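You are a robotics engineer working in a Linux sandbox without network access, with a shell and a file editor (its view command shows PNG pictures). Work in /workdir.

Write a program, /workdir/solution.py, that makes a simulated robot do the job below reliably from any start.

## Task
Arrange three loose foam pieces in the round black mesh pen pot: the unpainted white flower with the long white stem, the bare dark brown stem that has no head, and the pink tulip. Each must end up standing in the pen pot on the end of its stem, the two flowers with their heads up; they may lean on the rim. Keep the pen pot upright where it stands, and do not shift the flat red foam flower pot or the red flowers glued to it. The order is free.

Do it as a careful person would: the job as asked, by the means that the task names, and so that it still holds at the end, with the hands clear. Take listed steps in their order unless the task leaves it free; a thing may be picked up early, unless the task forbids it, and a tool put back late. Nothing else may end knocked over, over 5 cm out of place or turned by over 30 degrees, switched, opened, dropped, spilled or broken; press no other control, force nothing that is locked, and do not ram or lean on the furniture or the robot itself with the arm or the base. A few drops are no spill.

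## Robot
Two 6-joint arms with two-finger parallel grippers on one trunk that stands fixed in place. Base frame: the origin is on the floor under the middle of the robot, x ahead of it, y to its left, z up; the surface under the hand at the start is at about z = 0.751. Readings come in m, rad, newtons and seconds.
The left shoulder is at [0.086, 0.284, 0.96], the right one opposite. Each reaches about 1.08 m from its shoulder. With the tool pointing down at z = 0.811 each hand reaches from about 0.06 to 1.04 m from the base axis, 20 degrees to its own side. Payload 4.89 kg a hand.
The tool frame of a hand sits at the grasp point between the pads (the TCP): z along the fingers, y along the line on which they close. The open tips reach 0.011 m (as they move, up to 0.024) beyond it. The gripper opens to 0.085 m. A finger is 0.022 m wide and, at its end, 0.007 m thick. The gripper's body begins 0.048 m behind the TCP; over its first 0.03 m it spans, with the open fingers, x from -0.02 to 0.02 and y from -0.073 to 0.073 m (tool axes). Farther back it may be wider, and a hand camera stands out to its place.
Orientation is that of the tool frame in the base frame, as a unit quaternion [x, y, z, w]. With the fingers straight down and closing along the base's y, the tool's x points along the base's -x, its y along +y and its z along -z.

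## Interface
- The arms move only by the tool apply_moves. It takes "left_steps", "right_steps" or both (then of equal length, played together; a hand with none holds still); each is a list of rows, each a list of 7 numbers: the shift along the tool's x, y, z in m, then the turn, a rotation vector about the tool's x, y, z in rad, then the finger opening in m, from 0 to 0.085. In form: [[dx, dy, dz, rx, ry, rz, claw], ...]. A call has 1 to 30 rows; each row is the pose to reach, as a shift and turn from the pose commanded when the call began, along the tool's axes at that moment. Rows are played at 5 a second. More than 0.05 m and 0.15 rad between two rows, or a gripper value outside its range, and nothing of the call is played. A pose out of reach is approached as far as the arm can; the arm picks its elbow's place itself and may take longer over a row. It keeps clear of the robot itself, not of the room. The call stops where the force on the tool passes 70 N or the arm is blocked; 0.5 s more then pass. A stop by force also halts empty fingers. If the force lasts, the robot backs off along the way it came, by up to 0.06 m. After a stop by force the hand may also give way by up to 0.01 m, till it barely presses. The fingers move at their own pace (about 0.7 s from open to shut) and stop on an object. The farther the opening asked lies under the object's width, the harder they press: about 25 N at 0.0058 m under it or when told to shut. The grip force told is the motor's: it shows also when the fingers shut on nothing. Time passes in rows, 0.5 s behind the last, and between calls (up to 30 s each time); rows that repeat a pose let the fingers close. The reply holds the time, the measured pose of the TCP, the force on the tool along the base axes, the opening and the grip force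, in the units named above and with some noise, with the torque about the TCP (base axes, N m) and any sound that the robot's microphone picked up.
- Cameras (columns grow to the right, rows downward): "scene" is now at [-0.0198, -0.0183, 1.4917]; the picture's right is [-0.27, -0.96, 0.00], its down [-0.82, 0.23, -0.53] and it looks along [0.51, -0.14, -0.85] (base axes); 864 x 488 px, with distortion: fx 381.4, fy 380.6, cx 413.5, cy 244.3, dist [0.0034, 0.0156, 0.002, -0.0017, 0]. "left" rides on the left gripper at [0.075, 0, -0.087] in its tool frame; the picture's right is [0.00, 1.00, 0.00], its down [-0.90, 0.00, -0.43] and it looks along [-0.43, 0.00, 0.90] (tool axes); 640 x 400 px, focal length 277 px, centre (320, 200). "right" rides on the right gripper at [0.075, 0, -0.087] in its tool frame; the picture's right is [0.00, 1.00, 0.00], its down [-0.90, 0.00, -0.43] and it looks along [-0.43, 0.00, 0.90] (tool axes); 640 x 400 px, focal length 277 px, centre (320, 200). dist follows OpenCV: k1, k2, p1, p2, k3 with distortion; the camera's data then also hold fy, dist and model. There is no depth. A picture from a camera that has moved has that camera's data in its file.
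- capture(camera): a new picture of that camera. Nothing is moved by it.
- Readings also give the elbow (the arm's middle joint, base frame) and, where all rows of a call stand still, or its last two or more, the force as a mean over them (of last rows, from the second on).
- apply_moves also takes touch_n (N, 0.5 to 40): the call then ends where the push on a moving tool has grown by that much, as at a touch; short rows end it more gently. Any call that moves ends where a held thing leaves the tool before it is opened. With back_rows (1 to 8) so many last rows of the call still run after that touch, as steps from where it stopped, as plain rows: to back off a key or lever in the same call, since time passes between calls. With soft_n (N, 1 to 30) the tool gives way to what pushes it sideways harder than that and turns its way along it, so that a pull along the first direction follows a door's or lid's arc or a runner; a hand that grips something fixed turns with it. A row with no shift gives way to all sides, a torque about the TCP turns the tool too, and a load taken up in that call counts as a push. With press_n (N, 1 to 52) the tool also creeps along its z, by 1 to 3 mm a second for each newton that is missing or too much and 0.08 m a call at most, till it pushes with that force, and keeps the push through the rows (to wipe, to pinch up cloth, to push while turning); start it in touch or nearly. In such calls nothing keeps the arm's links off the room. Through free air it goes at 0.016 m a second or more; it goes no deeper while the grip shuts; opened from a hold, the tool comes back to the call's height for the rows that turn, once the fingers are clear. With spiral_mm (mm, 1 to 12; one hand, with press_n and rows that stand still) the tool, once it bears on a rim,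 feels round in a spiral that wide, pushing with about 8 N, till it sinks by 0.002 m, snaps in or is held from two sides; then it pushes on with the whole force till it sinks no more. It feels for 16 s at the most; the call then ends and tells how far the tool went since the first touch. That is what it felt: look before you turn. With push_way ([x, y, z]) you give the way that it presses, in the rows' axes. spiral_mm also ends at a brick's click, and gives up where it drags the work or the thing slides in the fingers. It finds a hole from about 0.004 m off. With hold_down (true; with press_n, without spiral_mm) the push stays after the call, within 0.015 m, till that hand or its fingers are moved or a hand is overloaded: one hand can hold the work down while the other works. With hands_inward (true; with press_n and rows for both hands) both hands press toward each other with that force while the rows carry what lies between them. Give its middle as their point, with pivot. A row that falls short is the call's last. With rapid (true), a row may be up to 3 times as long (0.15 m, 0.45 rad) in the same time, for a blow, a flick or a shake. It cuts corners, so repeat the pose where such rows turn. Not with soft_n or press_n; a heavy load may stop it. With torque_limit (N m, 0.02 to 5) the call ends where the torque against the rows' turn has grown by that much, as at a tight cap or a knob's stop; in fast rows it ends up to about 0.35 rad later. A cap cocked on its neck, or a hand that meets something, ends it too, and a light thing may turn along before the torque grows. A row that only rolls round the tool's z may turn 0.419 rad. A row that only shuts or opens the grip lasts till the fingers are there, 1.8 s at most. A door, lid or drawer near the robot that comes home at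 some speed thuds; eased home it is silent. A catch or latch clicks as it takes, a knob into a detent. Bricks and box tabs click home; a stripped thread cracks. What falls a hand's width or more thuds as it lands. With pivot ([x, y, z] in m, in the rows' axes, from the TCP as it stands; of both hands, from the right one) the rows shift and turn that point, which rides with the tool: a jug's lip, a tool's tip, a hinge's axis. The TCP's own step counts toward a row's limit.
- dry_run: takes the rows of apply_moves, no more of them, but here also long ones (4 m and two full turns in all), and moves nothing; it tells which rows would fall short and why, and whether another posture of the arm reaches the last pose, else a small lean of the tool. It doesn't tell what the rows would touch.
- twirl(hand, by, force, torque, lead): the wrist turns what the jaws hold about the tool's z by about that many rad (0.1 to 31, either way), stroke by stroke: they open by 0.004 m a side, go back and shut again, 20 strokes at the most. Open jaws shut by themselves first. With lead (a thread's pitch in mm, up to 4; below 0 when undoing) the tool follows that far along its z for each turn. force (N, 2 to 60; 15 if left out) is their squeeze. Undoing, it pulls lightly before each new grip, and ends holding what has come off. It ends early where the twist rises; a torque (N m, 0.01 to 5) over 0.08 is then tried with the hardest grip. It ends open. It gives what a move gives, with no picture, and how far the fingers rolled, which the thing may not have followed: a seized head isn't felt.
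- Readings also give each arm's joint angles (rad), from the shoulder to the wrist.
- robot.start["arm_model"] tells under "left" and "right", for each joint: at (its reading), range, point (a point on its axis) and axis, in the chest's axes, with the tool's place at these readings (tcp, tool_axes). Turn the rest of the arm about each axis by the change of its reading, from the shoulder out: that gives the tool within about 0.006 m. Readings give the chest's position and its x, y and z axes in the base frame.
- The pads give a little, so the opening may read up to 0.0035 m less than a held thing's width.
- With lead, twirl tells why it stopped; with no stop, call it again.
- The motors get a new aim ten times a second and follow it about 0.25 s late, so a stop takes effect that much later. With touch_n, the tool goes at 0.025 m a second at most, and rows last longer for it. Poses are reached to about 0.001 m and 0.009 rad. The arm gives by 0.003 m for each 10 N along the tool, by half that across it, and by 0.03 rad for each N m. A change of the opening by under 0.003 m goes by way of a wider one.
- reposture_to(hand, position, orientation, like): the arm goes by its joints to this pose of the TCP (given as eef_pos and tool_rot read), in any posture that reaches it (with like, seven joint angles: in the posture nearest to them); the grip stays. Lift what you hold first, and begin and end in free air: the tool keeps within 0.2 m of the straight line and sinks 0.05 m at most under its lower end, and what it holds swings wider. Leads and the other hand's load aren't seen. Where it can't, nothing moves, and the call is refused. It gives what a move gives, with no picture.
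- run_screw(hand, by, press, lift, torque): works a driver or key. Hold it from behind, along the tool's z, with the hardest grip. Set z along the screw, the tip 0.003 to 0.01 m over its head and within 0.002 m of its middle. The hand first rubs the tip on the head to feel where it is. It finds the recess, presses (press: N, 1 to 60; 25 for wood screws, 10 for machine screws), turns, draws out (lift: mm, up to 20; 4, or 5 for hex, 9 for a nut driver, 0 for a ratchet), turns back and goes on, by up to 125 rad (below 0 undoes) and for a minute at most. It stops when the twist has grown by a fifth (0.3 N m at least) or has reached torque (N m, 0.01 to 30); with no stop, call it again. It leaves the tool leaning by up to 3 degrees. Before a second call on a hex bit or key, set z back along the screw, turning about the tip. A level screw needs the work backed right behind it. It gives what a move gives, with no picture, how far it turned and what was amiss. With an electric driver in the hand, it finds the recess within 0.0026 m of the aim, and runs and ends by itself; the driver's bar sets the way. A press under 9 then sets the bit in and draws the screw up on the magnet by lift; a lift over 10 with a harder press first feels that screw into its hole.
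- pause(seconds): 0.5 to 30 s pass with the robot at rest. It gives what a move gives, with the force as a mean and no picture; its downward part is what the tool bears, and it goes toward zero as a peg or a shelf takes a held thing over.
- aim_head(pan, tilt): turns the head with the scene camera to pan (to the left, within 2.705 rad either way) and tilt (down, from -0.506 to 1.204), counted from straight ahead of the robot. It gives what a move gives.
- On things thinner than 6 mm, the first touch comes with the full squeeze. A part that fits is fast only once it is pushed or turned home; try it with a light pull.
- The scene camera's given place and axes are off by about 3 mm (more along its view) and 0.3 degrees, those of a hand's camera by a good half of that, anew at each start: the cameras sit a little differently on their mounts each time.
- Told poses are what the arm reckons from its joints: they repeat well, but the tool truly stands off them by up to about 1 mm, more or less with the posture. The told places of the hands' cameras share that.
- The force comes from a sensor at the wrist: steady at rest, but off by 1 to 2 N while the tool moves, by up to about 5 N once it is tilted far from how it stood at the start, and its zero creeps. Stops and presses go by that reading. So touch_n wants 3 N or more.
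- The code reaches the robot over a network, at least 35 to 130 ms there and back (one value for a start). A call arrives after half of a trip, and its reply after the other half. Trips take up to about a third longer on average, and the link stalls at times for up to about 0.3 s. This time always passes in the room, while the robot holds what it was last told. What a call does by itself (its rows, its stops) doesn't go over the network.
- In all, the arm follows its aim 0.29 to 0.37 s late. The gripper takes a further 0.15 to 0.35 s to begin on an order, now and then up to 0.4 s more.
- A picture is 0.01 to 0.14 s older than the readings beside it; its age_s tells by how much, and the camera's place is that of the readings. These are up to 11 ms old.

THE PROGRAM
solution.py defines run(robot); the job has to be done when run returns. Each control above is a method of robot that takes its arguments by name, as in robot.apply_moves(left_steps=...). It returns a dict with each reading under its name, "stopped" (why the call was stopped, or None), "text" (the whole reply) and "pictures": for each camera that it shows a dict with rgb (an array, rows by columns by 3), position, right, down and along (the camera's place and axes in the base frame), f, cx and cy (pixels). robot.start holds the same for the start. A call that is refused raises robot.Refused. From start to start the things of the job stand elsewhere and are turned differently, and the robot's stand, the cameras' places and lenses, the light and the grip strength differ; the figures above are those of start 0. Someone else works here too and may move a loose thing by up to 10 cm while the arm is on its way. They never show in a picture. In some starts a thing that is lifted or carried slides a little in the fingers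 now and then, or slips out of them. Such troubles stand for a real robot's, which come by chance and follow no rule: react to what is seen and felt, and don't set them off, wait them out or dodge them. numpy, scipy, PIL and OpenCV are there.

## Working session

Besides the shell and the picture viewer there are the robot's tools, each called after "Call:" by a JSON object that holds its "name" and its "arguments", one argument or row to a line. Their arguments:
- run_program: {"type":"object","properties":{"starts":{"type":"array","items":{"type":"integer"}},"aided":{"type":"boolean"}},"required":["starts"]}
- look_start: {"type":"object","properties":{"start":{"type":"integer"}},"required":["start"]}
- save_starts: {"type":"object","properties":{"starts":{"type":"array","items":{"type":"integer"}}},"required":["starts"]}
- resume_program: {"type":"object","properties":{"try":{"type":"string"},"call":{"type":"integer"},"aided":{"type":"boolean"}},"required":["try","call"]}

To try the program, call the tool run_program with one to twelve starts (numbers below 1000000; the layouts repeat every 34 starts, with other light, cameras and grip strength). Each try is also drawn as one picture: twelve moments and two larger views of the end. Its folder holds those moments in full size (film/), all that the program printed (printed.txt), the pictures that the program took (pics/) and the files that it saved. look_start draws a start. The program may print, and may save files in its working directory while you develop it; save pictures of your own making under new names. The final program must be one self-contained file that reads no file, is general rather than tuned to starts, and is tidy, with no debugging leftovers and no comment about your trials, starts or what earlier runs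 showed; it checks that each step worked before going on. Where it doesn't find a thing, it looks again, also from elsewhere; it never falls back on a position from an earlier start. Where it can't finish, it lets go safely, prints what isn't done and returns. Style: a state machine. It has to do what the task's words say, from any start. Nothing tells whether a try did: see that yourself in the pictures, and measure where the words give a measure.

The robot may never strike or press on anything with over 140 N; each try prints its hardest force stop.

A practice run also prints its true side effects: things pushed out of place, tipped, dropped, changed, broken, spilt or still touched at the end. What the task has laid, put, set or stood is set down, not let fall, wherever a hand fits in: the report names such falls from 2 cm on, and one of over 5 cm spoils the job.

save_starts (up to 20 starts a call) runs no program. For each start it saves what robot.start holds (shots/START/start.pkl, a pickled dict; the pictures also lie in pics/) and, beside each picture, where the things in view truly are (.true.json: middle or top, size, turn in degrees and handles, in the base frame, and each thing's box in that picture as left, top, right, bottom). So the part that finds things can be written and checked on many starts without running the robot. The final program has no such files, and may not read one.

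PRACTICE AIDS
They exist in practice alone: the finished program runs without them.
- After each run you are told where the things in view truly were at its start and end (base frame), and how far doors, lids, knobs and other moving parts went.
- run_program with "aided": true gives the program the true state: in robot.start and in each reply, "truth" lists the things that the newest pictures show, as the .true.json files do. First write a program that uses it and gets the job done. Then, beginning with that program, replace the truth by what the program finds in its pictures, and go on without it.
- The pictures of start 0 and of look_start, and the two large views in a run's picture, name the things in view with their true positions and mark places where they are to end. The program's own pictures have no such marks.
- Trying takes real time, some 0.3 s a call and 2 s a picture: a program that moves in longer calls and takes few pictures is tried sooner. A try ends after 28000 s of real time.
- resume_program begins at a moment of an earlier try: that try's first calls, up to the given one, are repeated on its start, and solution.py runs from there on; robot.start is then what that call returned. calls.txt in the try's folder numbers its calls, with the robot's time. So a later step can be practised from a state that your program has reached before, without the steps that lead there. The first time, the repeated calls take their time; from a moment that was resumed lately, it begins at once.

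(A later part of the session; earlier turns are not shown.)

View /workdir/dev/m0.png

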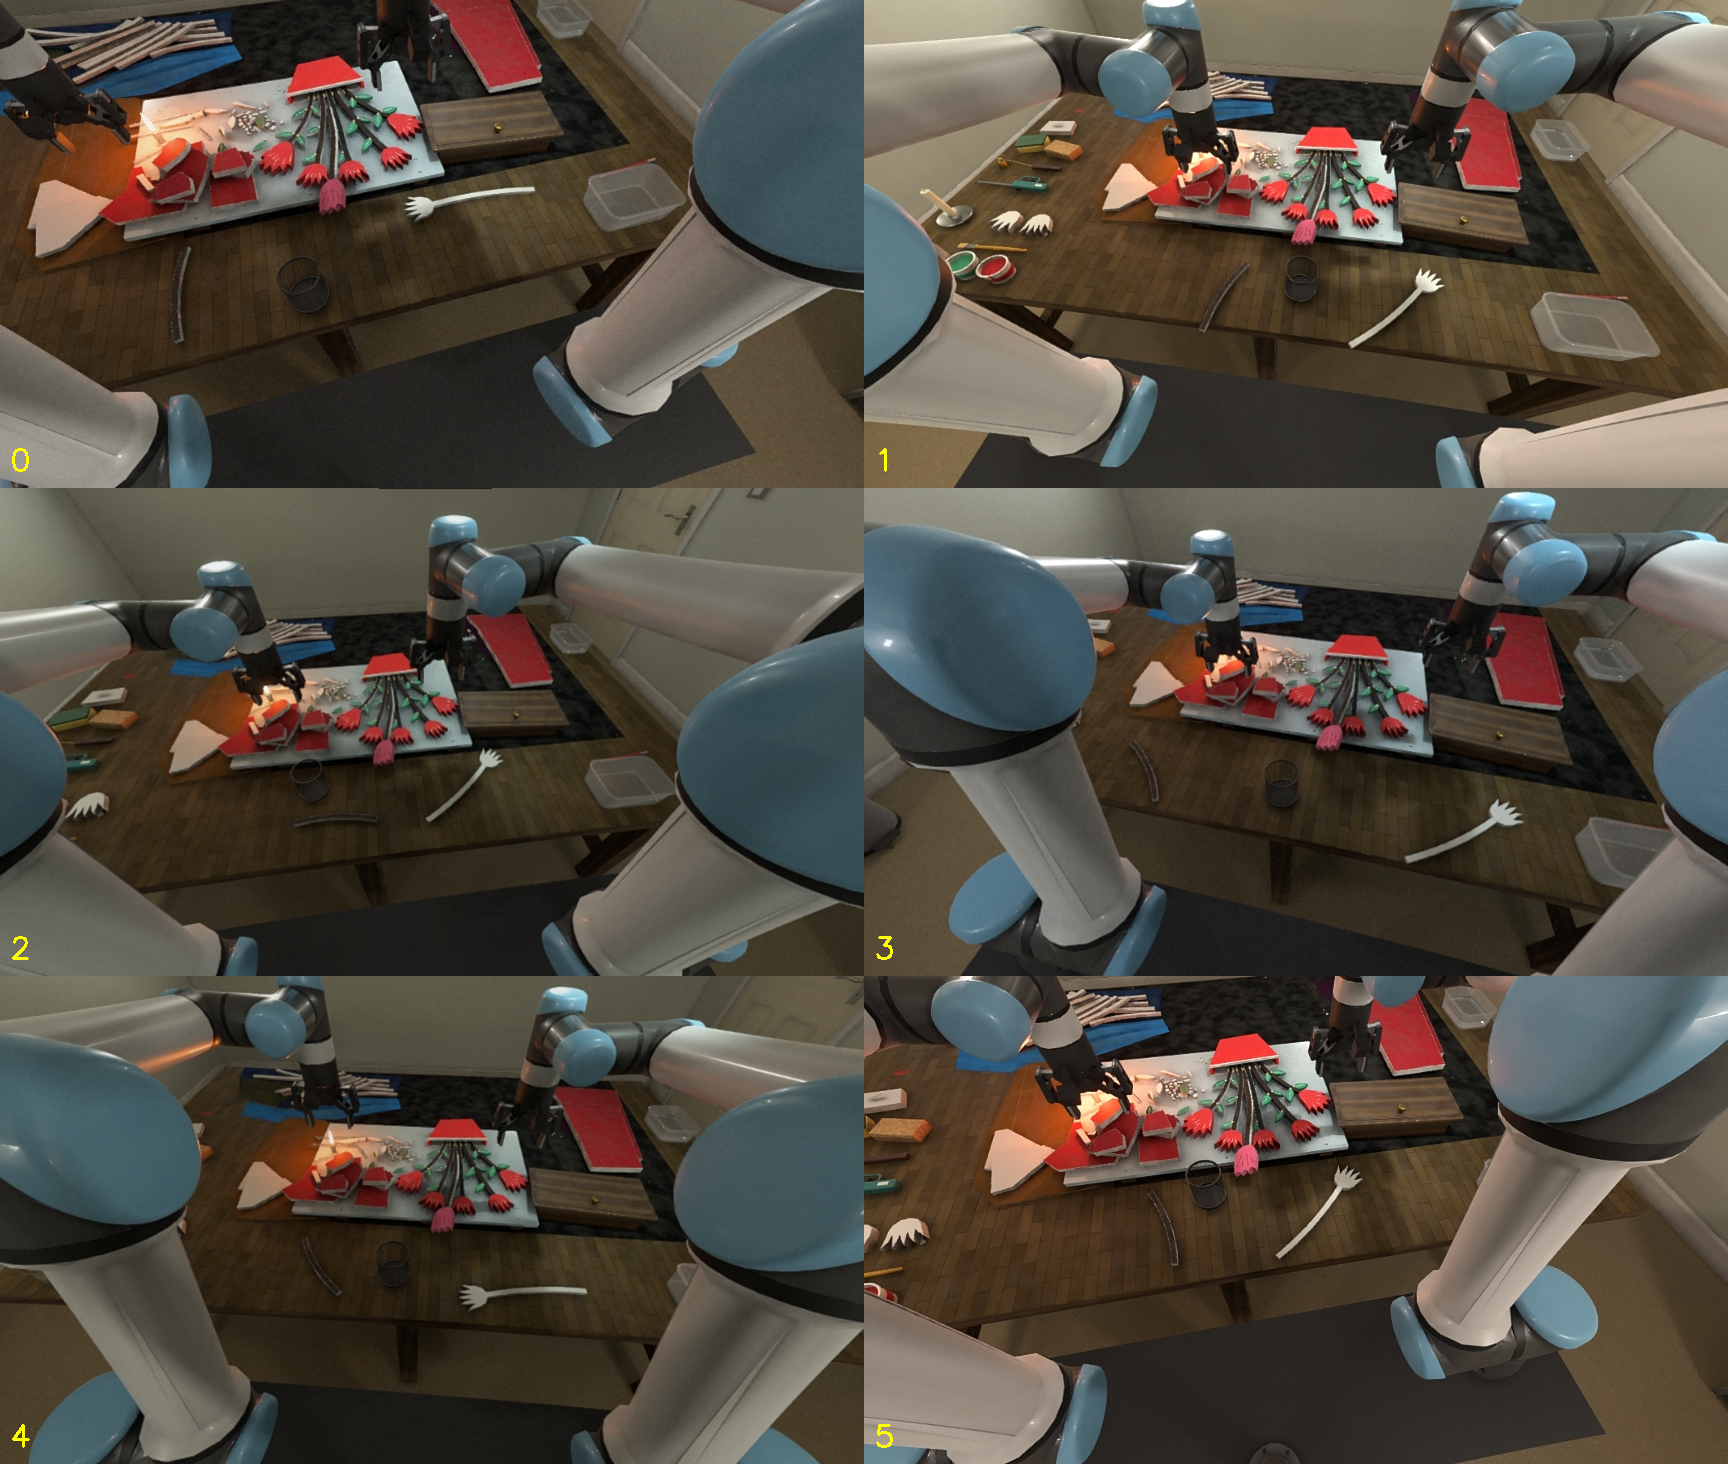

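View /workdir/dev/m6.png

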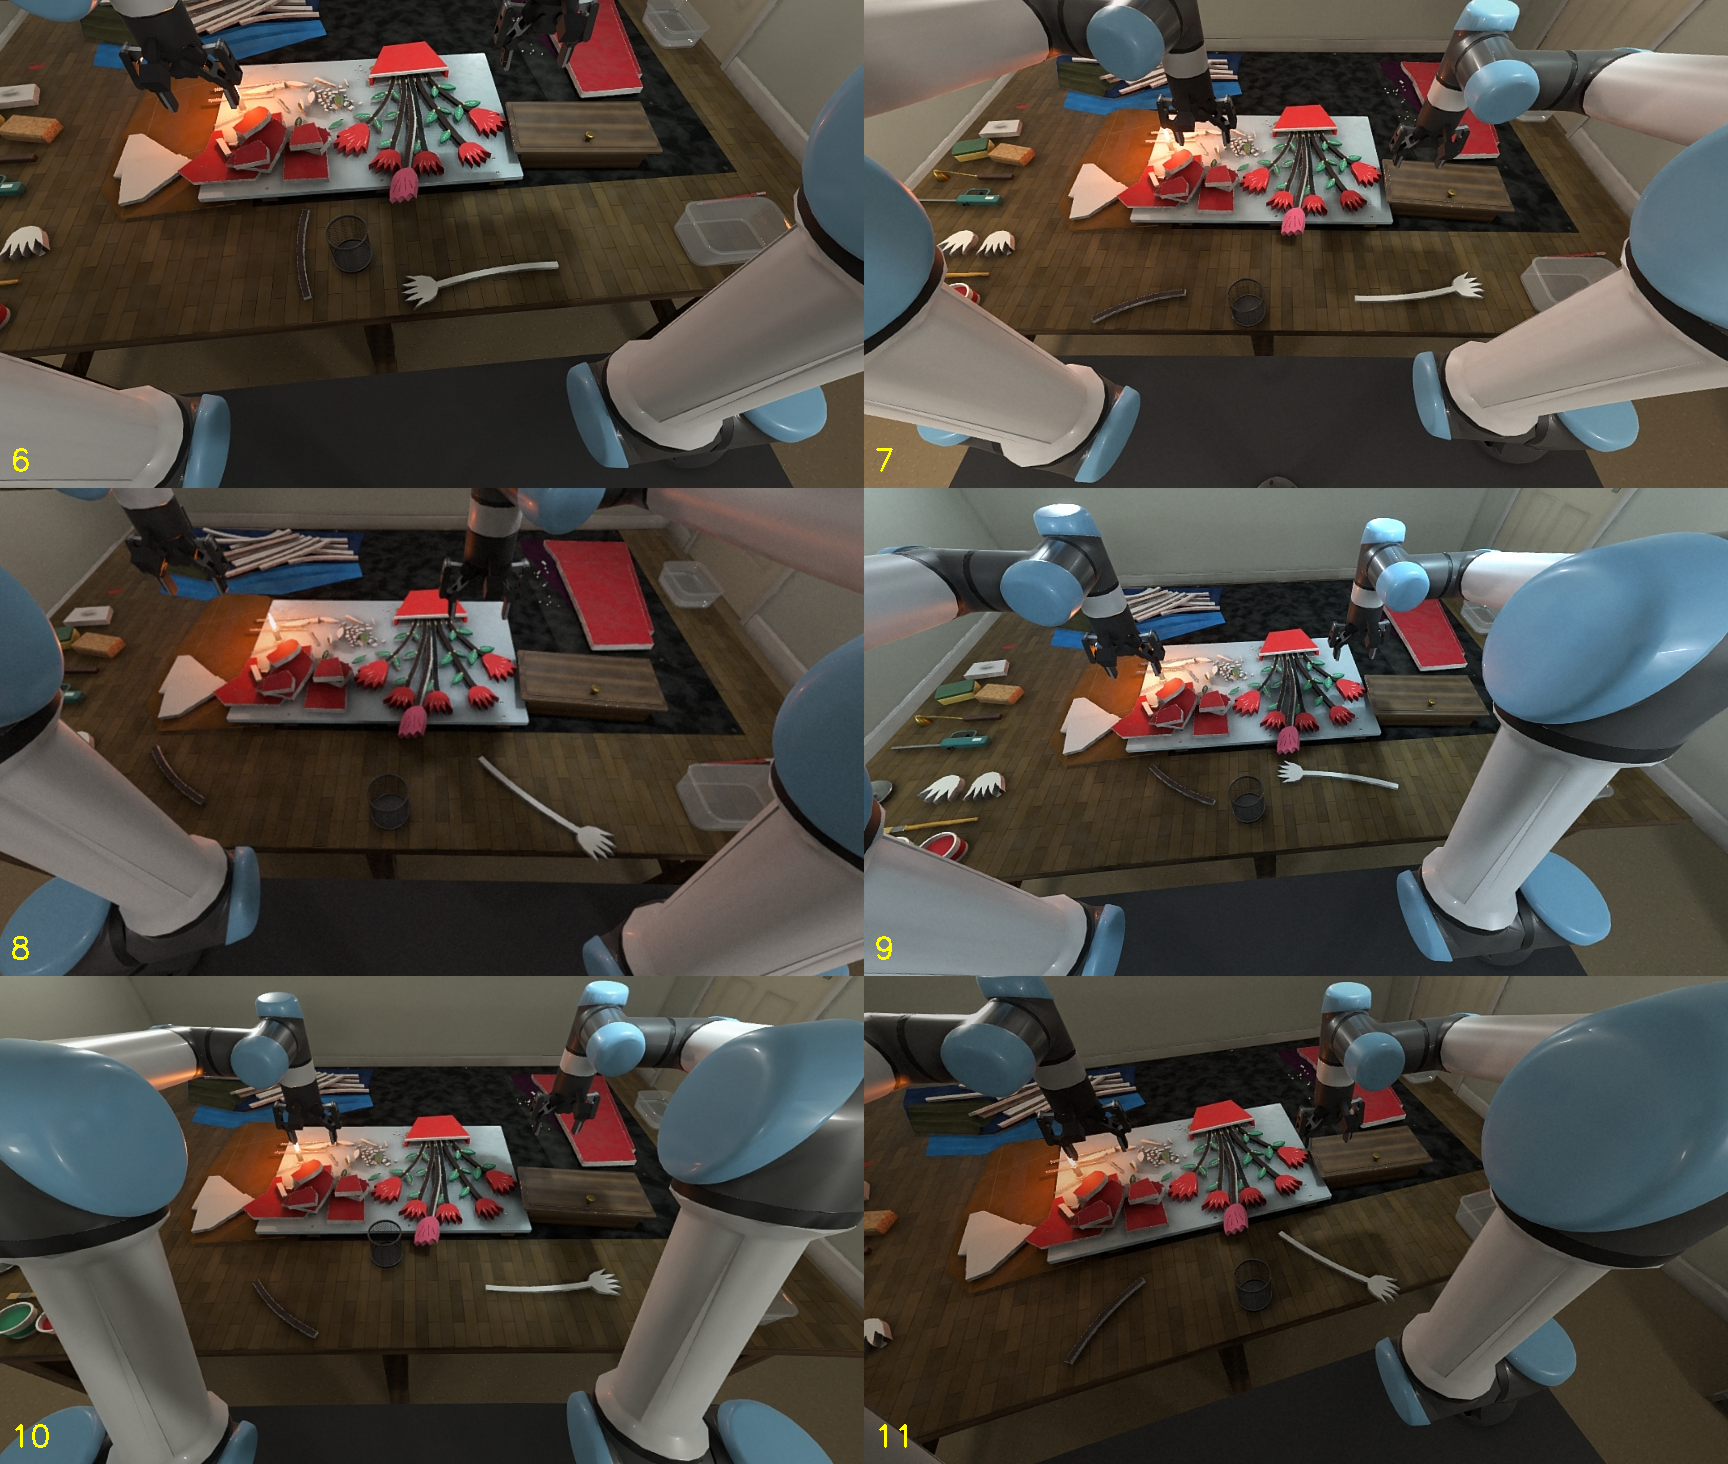

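View /workdir/dev/m12.png

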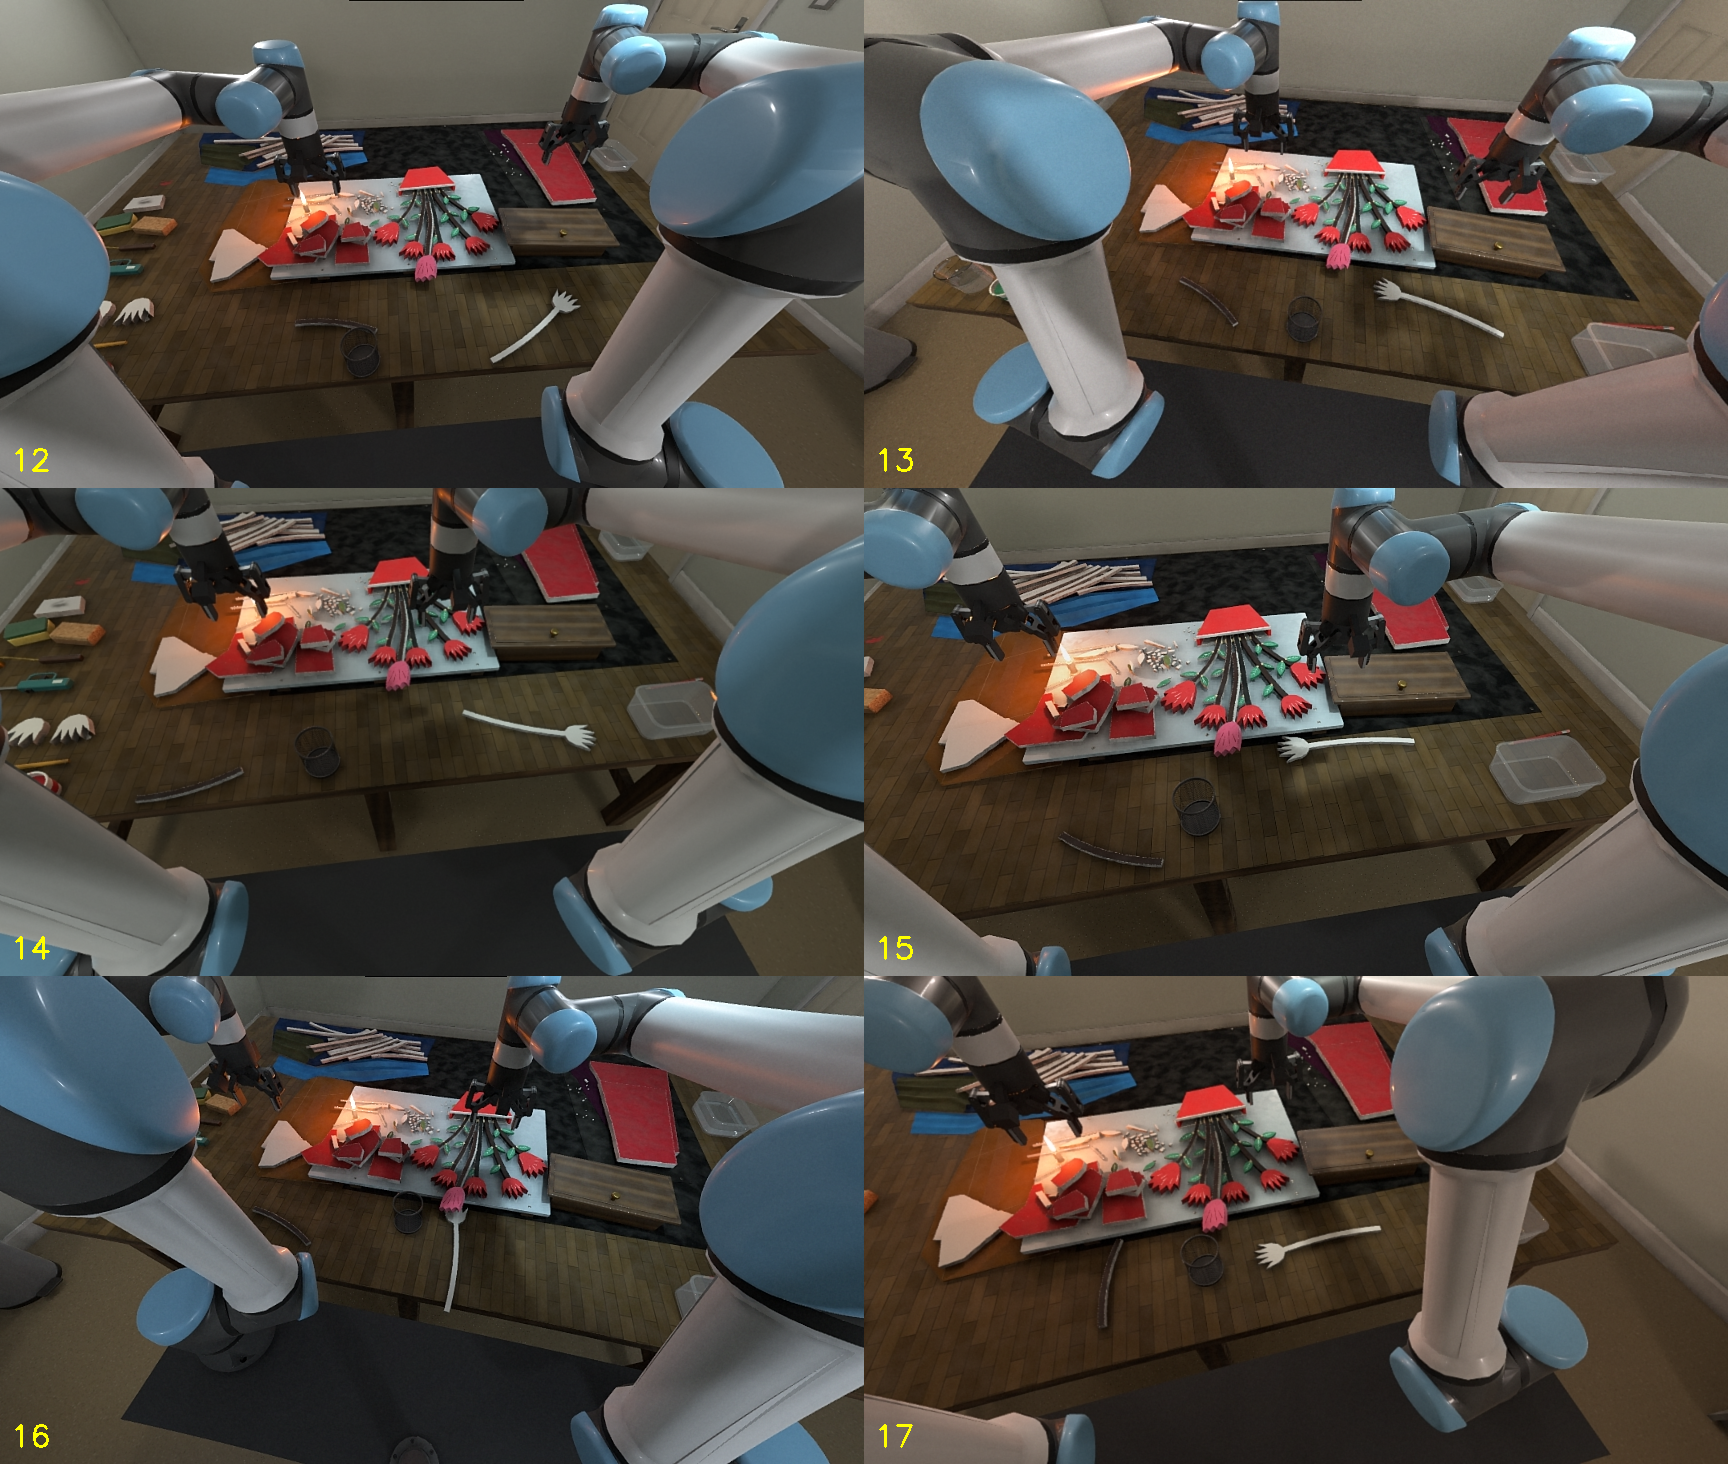

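View /workdir/dev/m24.png

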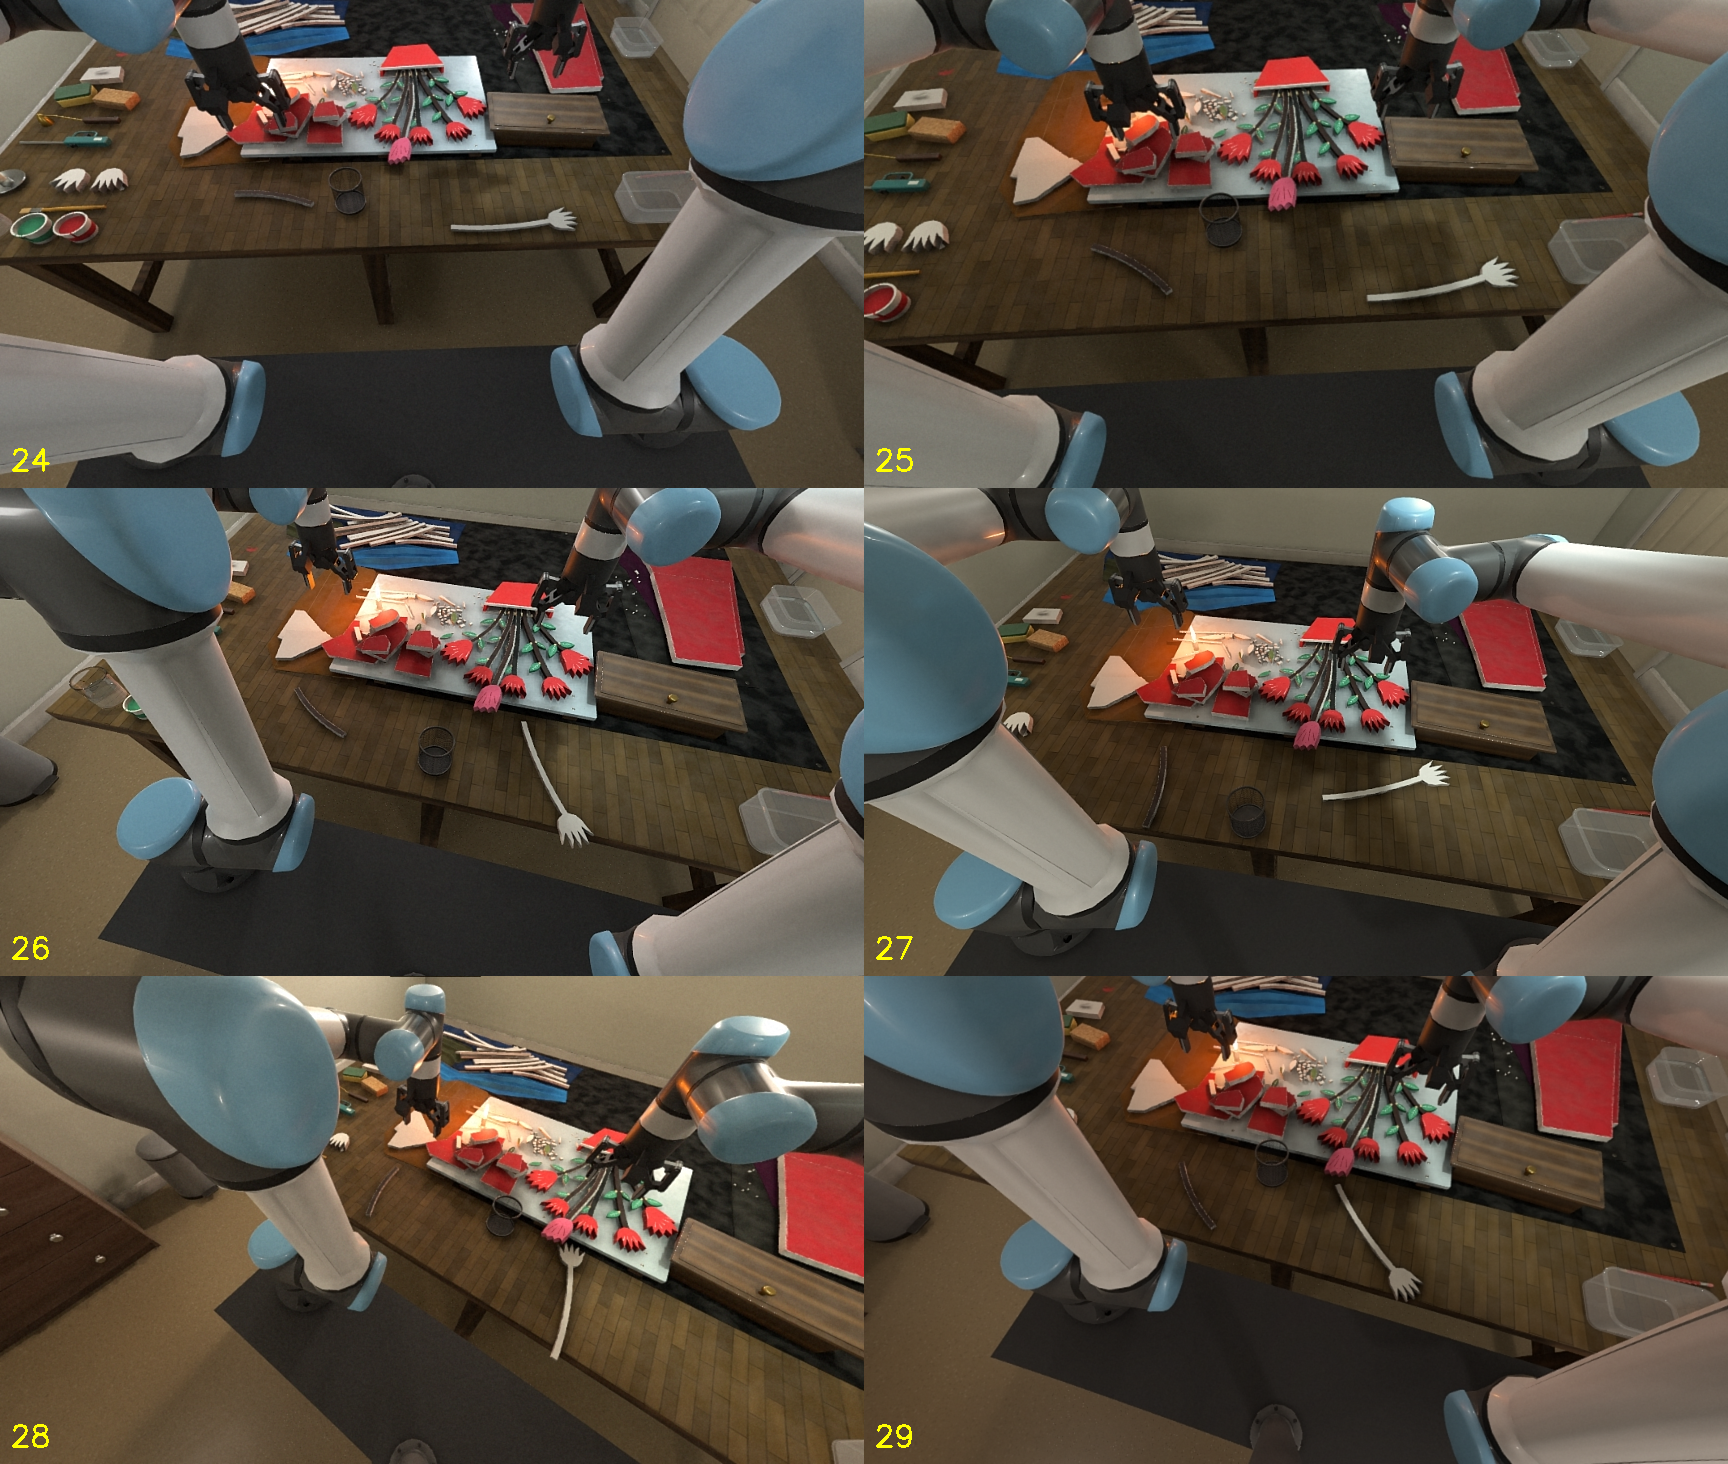

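```bash
cd /workdir; python3 -c "
import cv2,numpy as np
im=cv2.imread('shots/0/pics/000_right.png')[100:400,290:540]
cv2.imwrite('dev/z.png',cv2.resize(im,None,fx=4,fy=4,interpolation=cv2.INTER_CUBIC))
"
```

```text
(no output)
```

View /workdir/dev/z.png

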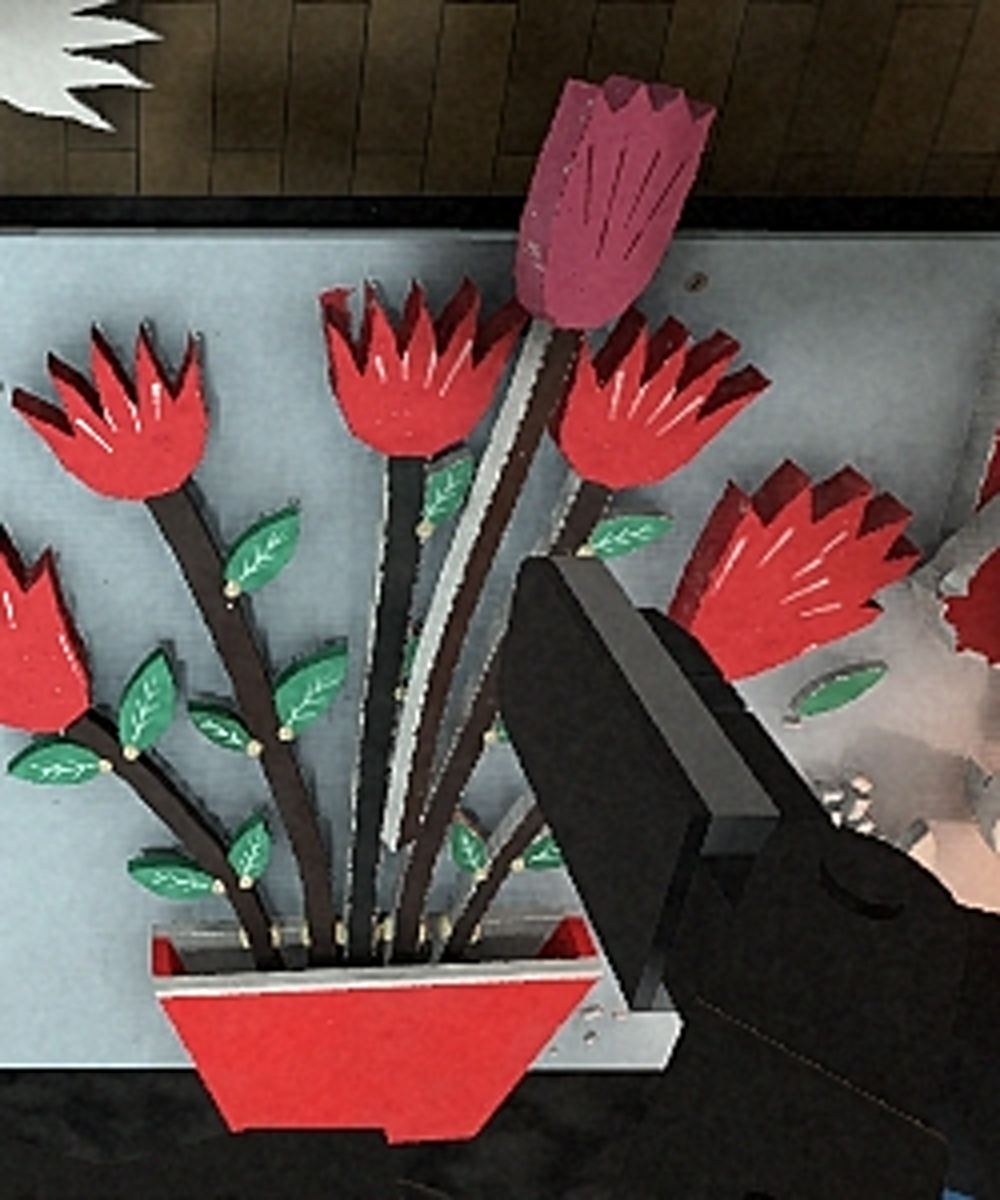

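```bash
cd /workdir; cat > dev/base0.py <<'EOF'
import numpy as np, pickle, time
from scipy.spatial.transform import Rotation as Rot
CAM_P=np.array([0.075,0,-0.087])
CAM_R=np.array([[0,1,0],[-0.903,0,-0.4295],[-0.4295,0,0.903]]).T
def unit(v):
    v=np.asarray(v,float); return v/np.linalg.norm(v)
class B:
    def __init__(s,robot):
        s.r=robot; s.last=robot.start; s.log=[]
        s.p={h:np.array(robot.start[h+'_eef_pos']) for h in('left','right')}
        s.R={h:Rot.from_quat(robot.start[h+'_tool_rot']).as_matrix() for h in('left','right')}
        s.g={'left':.085,'right':.085}
    def move(s,h,p=None,R=None,g=None,step=.045,turn=.14,hold=0,**kw):
        p=s.p[h] if p is None else np.array(p,float); R=s.R[h] if R is None else R
        if g is not None: s.g[h]=g
        d=s.R[h].T@(p-s.p[h]); w=Rot.from_matrix(s.R[h].T@R).as_rotvec()
        n=max(1,int(np.ceil(max(np.linalg.norm(d)/step,np.linalg.norm(w)/turn))))
        if n>30:
            s.move(h,(p+s.p[h])/2,s.R[h]@Rot.from_rotvec(w/2).as_matrix(),step=step,turn=turn,**kw)
            if s.last['stopped']: return s.last
            return s.move(h,p,R,step=step,turn=turn,**kw)
        rows=[[*(d*k/n),*(w*k/n),s.g[h]] for k in range(1,n+1)]
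        rows+=[rows[-1]]*hold
        t=time.time()
        o=s.last=s.r.apply_moves(**{h+'_steps':[[float(x) for x in r] for r in rows]},**kw)
        s.p[h],s.R[h]=p,R
        pm=np.array(o[h+'_eef_pos']);Rm=Rot.from_quat(o[h+'_tool_rot']).as_matrix()
        print(h,'t',o['clock'],'to',p.round(4),'err',((pm-p)*1000).round(1),Rot.from_matrix(R.T@Rm).as_rotvec().round(4),'F',o[h+'_contact_force'],'open',o[h+'_opening'],o[h+'_finger_force'],'q',o[h+'_joint angles'],o['stopped'],list(o['pictures']),round(time.time()-t,1))
        if o['stopped']: s.p[h],s.R[h]=pm,Rm
        return o
    def snap(s,c,tag):
        o=s.last=s.r.capture(camera=c); s.log.append((tag,c,dict(o))); return o
    def look(s,h,target,direction,dist,az,tag):
        a=unit(direction); down=np.array([np.cos(az),np.sin(az),0.]); down=unit(down-a*(a@down))
        R=Rot.from_matrix(np.column_stack([np.cross(down,a),down,a])@CAM_R.T).as_matrix()
        s.move(h,np.array(target)-a*dist-R@CAM_P,R); return s.snap(h,tag)
    def save(s): pickle.dump(s.log,open('log.pkl','wb'))
EOF
cat dev/base0.py > solution.py; cat >> solution.py <<'EOF'
def run(robot):
    b=B(robot)
    print([a for a in dir(robot) if not a.startswith('_')])
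    print([t for t in robot.start['truth']][:6])
    W=[0.398,-0.238,0.755];S=[0.37,0.2,0.755];P=[0.414,0.008,0.8];T=[0.698,0.004,0.8]
    o=b.look('right',np.add(W,[.03,0,0]),[0,0,-1],.28,0,'white')
    print(o['text']); print(o.keys()); print(o['truth'])
    b.look('right',np.add(W,[.03,.03,0]),[0,0,-1],.19,.77,'white')
    print(b.move('right')['text'])
    b.look('right',np.add(W,[.03,.03,0]),[.4,.4,-1],.22,.77,'white')
    b.look('right',P,[0,0,-1],.35,0,'pot')
    b.look('right',P,[0,0,-1],.22,0,'pot')
    b.look('right',P,[0,1,-1],.25,1.57,'pot')
    b.look('right',P,[0,1,-.4],.3,1.57,'pot')
    b.move('right',b.p['right']+[0,0,.15])
    b.look('right',np.add(T,[0,.03,0]),[0,0,-1],.2,1.57,'tulip')
    b.look('right',np.add(T,[0,.03,0]),[0,.8,-1],.22,1.57,'tulip')
    b.look('right',np.add(T,[0,.02,0]),[0,-.5,-1],.22,1.57,'tulip')
    b.look('right',np.add(T,[-.08,0,0]),[0,0,-1],.2,0,'tulip')
    b.look('right',np.add(T,[-.1,0,0]),[1,0,-1],.2,0,'tulip')
    b.move('right',[.45,-.35,1.1])
    b.look('left',S,[0,0,-1],.35,0,'stem')
    b.look('left',np.add(S,[0,-.02,0]),[0,0,-1],.17,-1.85,'stem')
    b.look('left',np.add(S,[0,-.02,0]),[-.2,-.7,-1],.2,-1.85,'stem')
    b.move('left',[.45,.45,1.1])
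    print(robot.aim_head(pan=0,tilt=1.0)['text'])
    b.snap('scene','scene')
    print(robot.dry_run(left_steps=[[0,0,.1,0,0,0,.05],[0,0,2,0,0,0,.05]]))
    b.save()
EOF
```

```text
(no output)
```

Call:
{"name": "run_program", "arguments": {
  "starts": [1],
  "aided": true
}}

```text
start 1: the program crashed; ended at 42 s after 37 calls; force stops 0; side effects: none; picture: runs/003_start1/film.png
truly, at the start (base frame, m): unpainted foam flower middle [0.398, -0.238, 0.755], turned -136.0 degrees; pen pot top [0.414, 0.008, 0.754], turned 103.0 degrees; foam stem middle [0.37, 0.2, 0.755], turned -16.0 degrees; foam tulip middle [0.698, 0.004, 0.799], turned 89.0 degrees; foam offcut middle [0.679, 0.351, 0.819], turned 96.0 degrees; foam offcut middle [0.722, 0.228, 0.823], turned 94.0 degrees; foam offcut middle [0.678, 0.233, 0.789], turned 2.0 degrees; foam offcut middle [0.704, 0.328, 0.81], turned 144.0 degrees; foam offcut middle [0.731, 0.222, 0.806], turned 67.0 degrees; pen pot middle [0.414, 0.008, 0.799], turned 103.0 degrees; foam offcut middle [0.778, 0.357, 0.828], turned 121.0 degrees; foam offcut middle [0.692, 0.417, 0.786], turned 65.0 degrees; foam flower middle [0.811, -0.124, 0.791], turned 90.0 degrees; foam offcut middle [0.78, 0.338, 0.806], turned 101.0 degrees; foam flower middle [0.809, -0.046, 0.791], turned 90.0 degrees; foam bar middle [0.731, 0.428, 0.795], turned 29.0 degrees
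truly, at the end (base frame, m): unpainted foam flower middle [0.398, -0.238, 0.755], turned -136.0 degrees; pen pot top [0.414, 0.008, 0.754], turned 103.0 degrees; foam stem middle [0.37, 0.2, 0.755], turned -16.0 degrees; foam tulip middle [0.698, 0.004, 0.799], turned 89.0 degrees; wooden box lid middle [0.7, -0.426, 0.819], turned to -0.0 degrees (shut 0.0, open 100.0); scrap tub middle [0.39, -0.66, 0.785], turned 90.0 degrees; wooden box middle [0.7, -0.426, 0.781], turned 85.0 degrees; foam offcut middle [0.679, 0.351, 0.819], turned 96.0 degrees; foam offcut middle [0.692, 0.417, 0.786], turned 65.0 degrees; pencil middle [0.5, -0.74, 0.754], turned 96.0 degrees; foam offcut middle [0.704, 0.328, 0.81], turned 144.0 degrees; foam bar middle [0.731, 0.428, 0.795], turned 29.0 degrees; foam scrap middle [0.74, 0.407, 0.793], turned 102.0 degrees; foam sheet offcut middle [0.674, 0.581, 0.766], turned 102.0 degrees; foam offcut middle [0.778, 0.357, 0.828], turned 121.0 degrees; foam offcut middle [0.678, 0.233, 0.789], turned 2.0 degrees
truly, parts that move: wooden box lid turns from 0 (shut) to 100 (open) degrees: -0 at the start, -0 to -0 on the way, -0 at the end
 -0.9 -24.  -20.3] [-0.2487 -0.0051  0.0795] F [-0.1, 0.6, 0.1] open 0.0851 0.0 q [0.436, 0.435, 0.0, 2.019, 2.876, 1.492, 0.49] None [] 2.1
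right t 31.3 to [ 0.45 -0.35  1.1 ] err [  -0.8  -66.9 -119.2] [-0.2479 -0.0074  0.0855] F [-0.1, 1.7, 0.5] open 0.0851 0.0 q [-0.623, -0.424, 0.0, 2.419, 2.142, 1.162, -0.55] None [] 2.5
left t 32.8 to [0.4004 0.2    0.9942] err [ 0.1 -0.5  0.1] [-0.0039 -0.0045 -0.0009] F [-1.8, 0.2, -2.9] open 0.0851 0.0 q [0.19, 0.04, 0.0, 1.868, 1.473, 1.496, 0.173] None [] 1.7
left t 36.4 to [0.3616 0.1508 0.8142] err [ 0.5 -0.  -0. ] [0.0021 0.0021 0.0006] F [0.9, 0.1, -0.4] open 0.0851 0.0 q [0.637, 0.272, 0.0, 2.253, 2.358, 1.984, -1.176] None [] 3.6
left t 38.2 to [0.3777 0.2069 0.845 ] err [ 0.4 -0.2  0.2] [-0.0009  0.001   0.0002] F [-0.5, -0.8, 0.0] open 0.0851 0.0 q [0.108, -0.016, 0.0, 2.454, 2.409, 1.389, -1.744] None [] 1.6
left t 40.7 to [0.45 0.45 1.1 ] err [-0.2  0.4  0.2] [-0.0023  0.0027 -0.0013] F [-0.4, 0.1, 0.3] open 0.0851 0.1 q [-0.515, -0.251, 0.0, 1.874, 1.494, 1.44, -2.372] None [] 2.2
clock: 41.8
left_eef_pos: [0.4497, 0.4502, 1.1002]
left_tool_rot: [0.795, 0.599, -0.073, 0.056]
left_contact_force: [-0.2, -0.3, 0.2]
left_wrist_torque: [0.03, -0.03, 0.0]
left_opening: 0.0851
left_finger_force: 0.0
left_joint angles: [-0.513, -0.25, 0.0, 1.874, 1.494, 1.442, -2.37]
left_elbow: [-0.028, 0.362, 1.3722]
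right_eef_pos: [0.4492, -0.4171, 0.9815]
right_tool_rot: [0.022, 0.977, 0.127, 0.17]
right_contact_force: [0.0, 0.7, -0.2]
right_wrist_torque: [-0.08, -0.09, -0.04]
right_opening: 0.0851
right_finger_force: 0.1
right_joint angles: [-0.621, -0.422, 0.0, 2.416, 2.14, 1.168, -0.548]
right_elbow: [-0.078, -0.3132, 1.3479]
chest position: [-0.0002, -0.0, 0.96]
chest axes: [[1.0, 0.0, 0.0], [0.0, 1.0, 0.0], [0.0, 0.0, 1.0]]
head pan, tilt: [0.0, 1.0]
Traceback (most recent call last):
  File "solution.py", line 65, in run
    print(robot.dry_run(left_steps=[[0,0,.1,0,0,0,.05],[0,0,2,0,0,0,.05]]))
          ~~~~~~~~~~~~~^^^^^^^^^^^^^^^^^^^^^^^^^^^^^^^^^^^^^^^^^^^^^^^^^^^
Refused: 2 is not a number from -1.5 to 1.5
```

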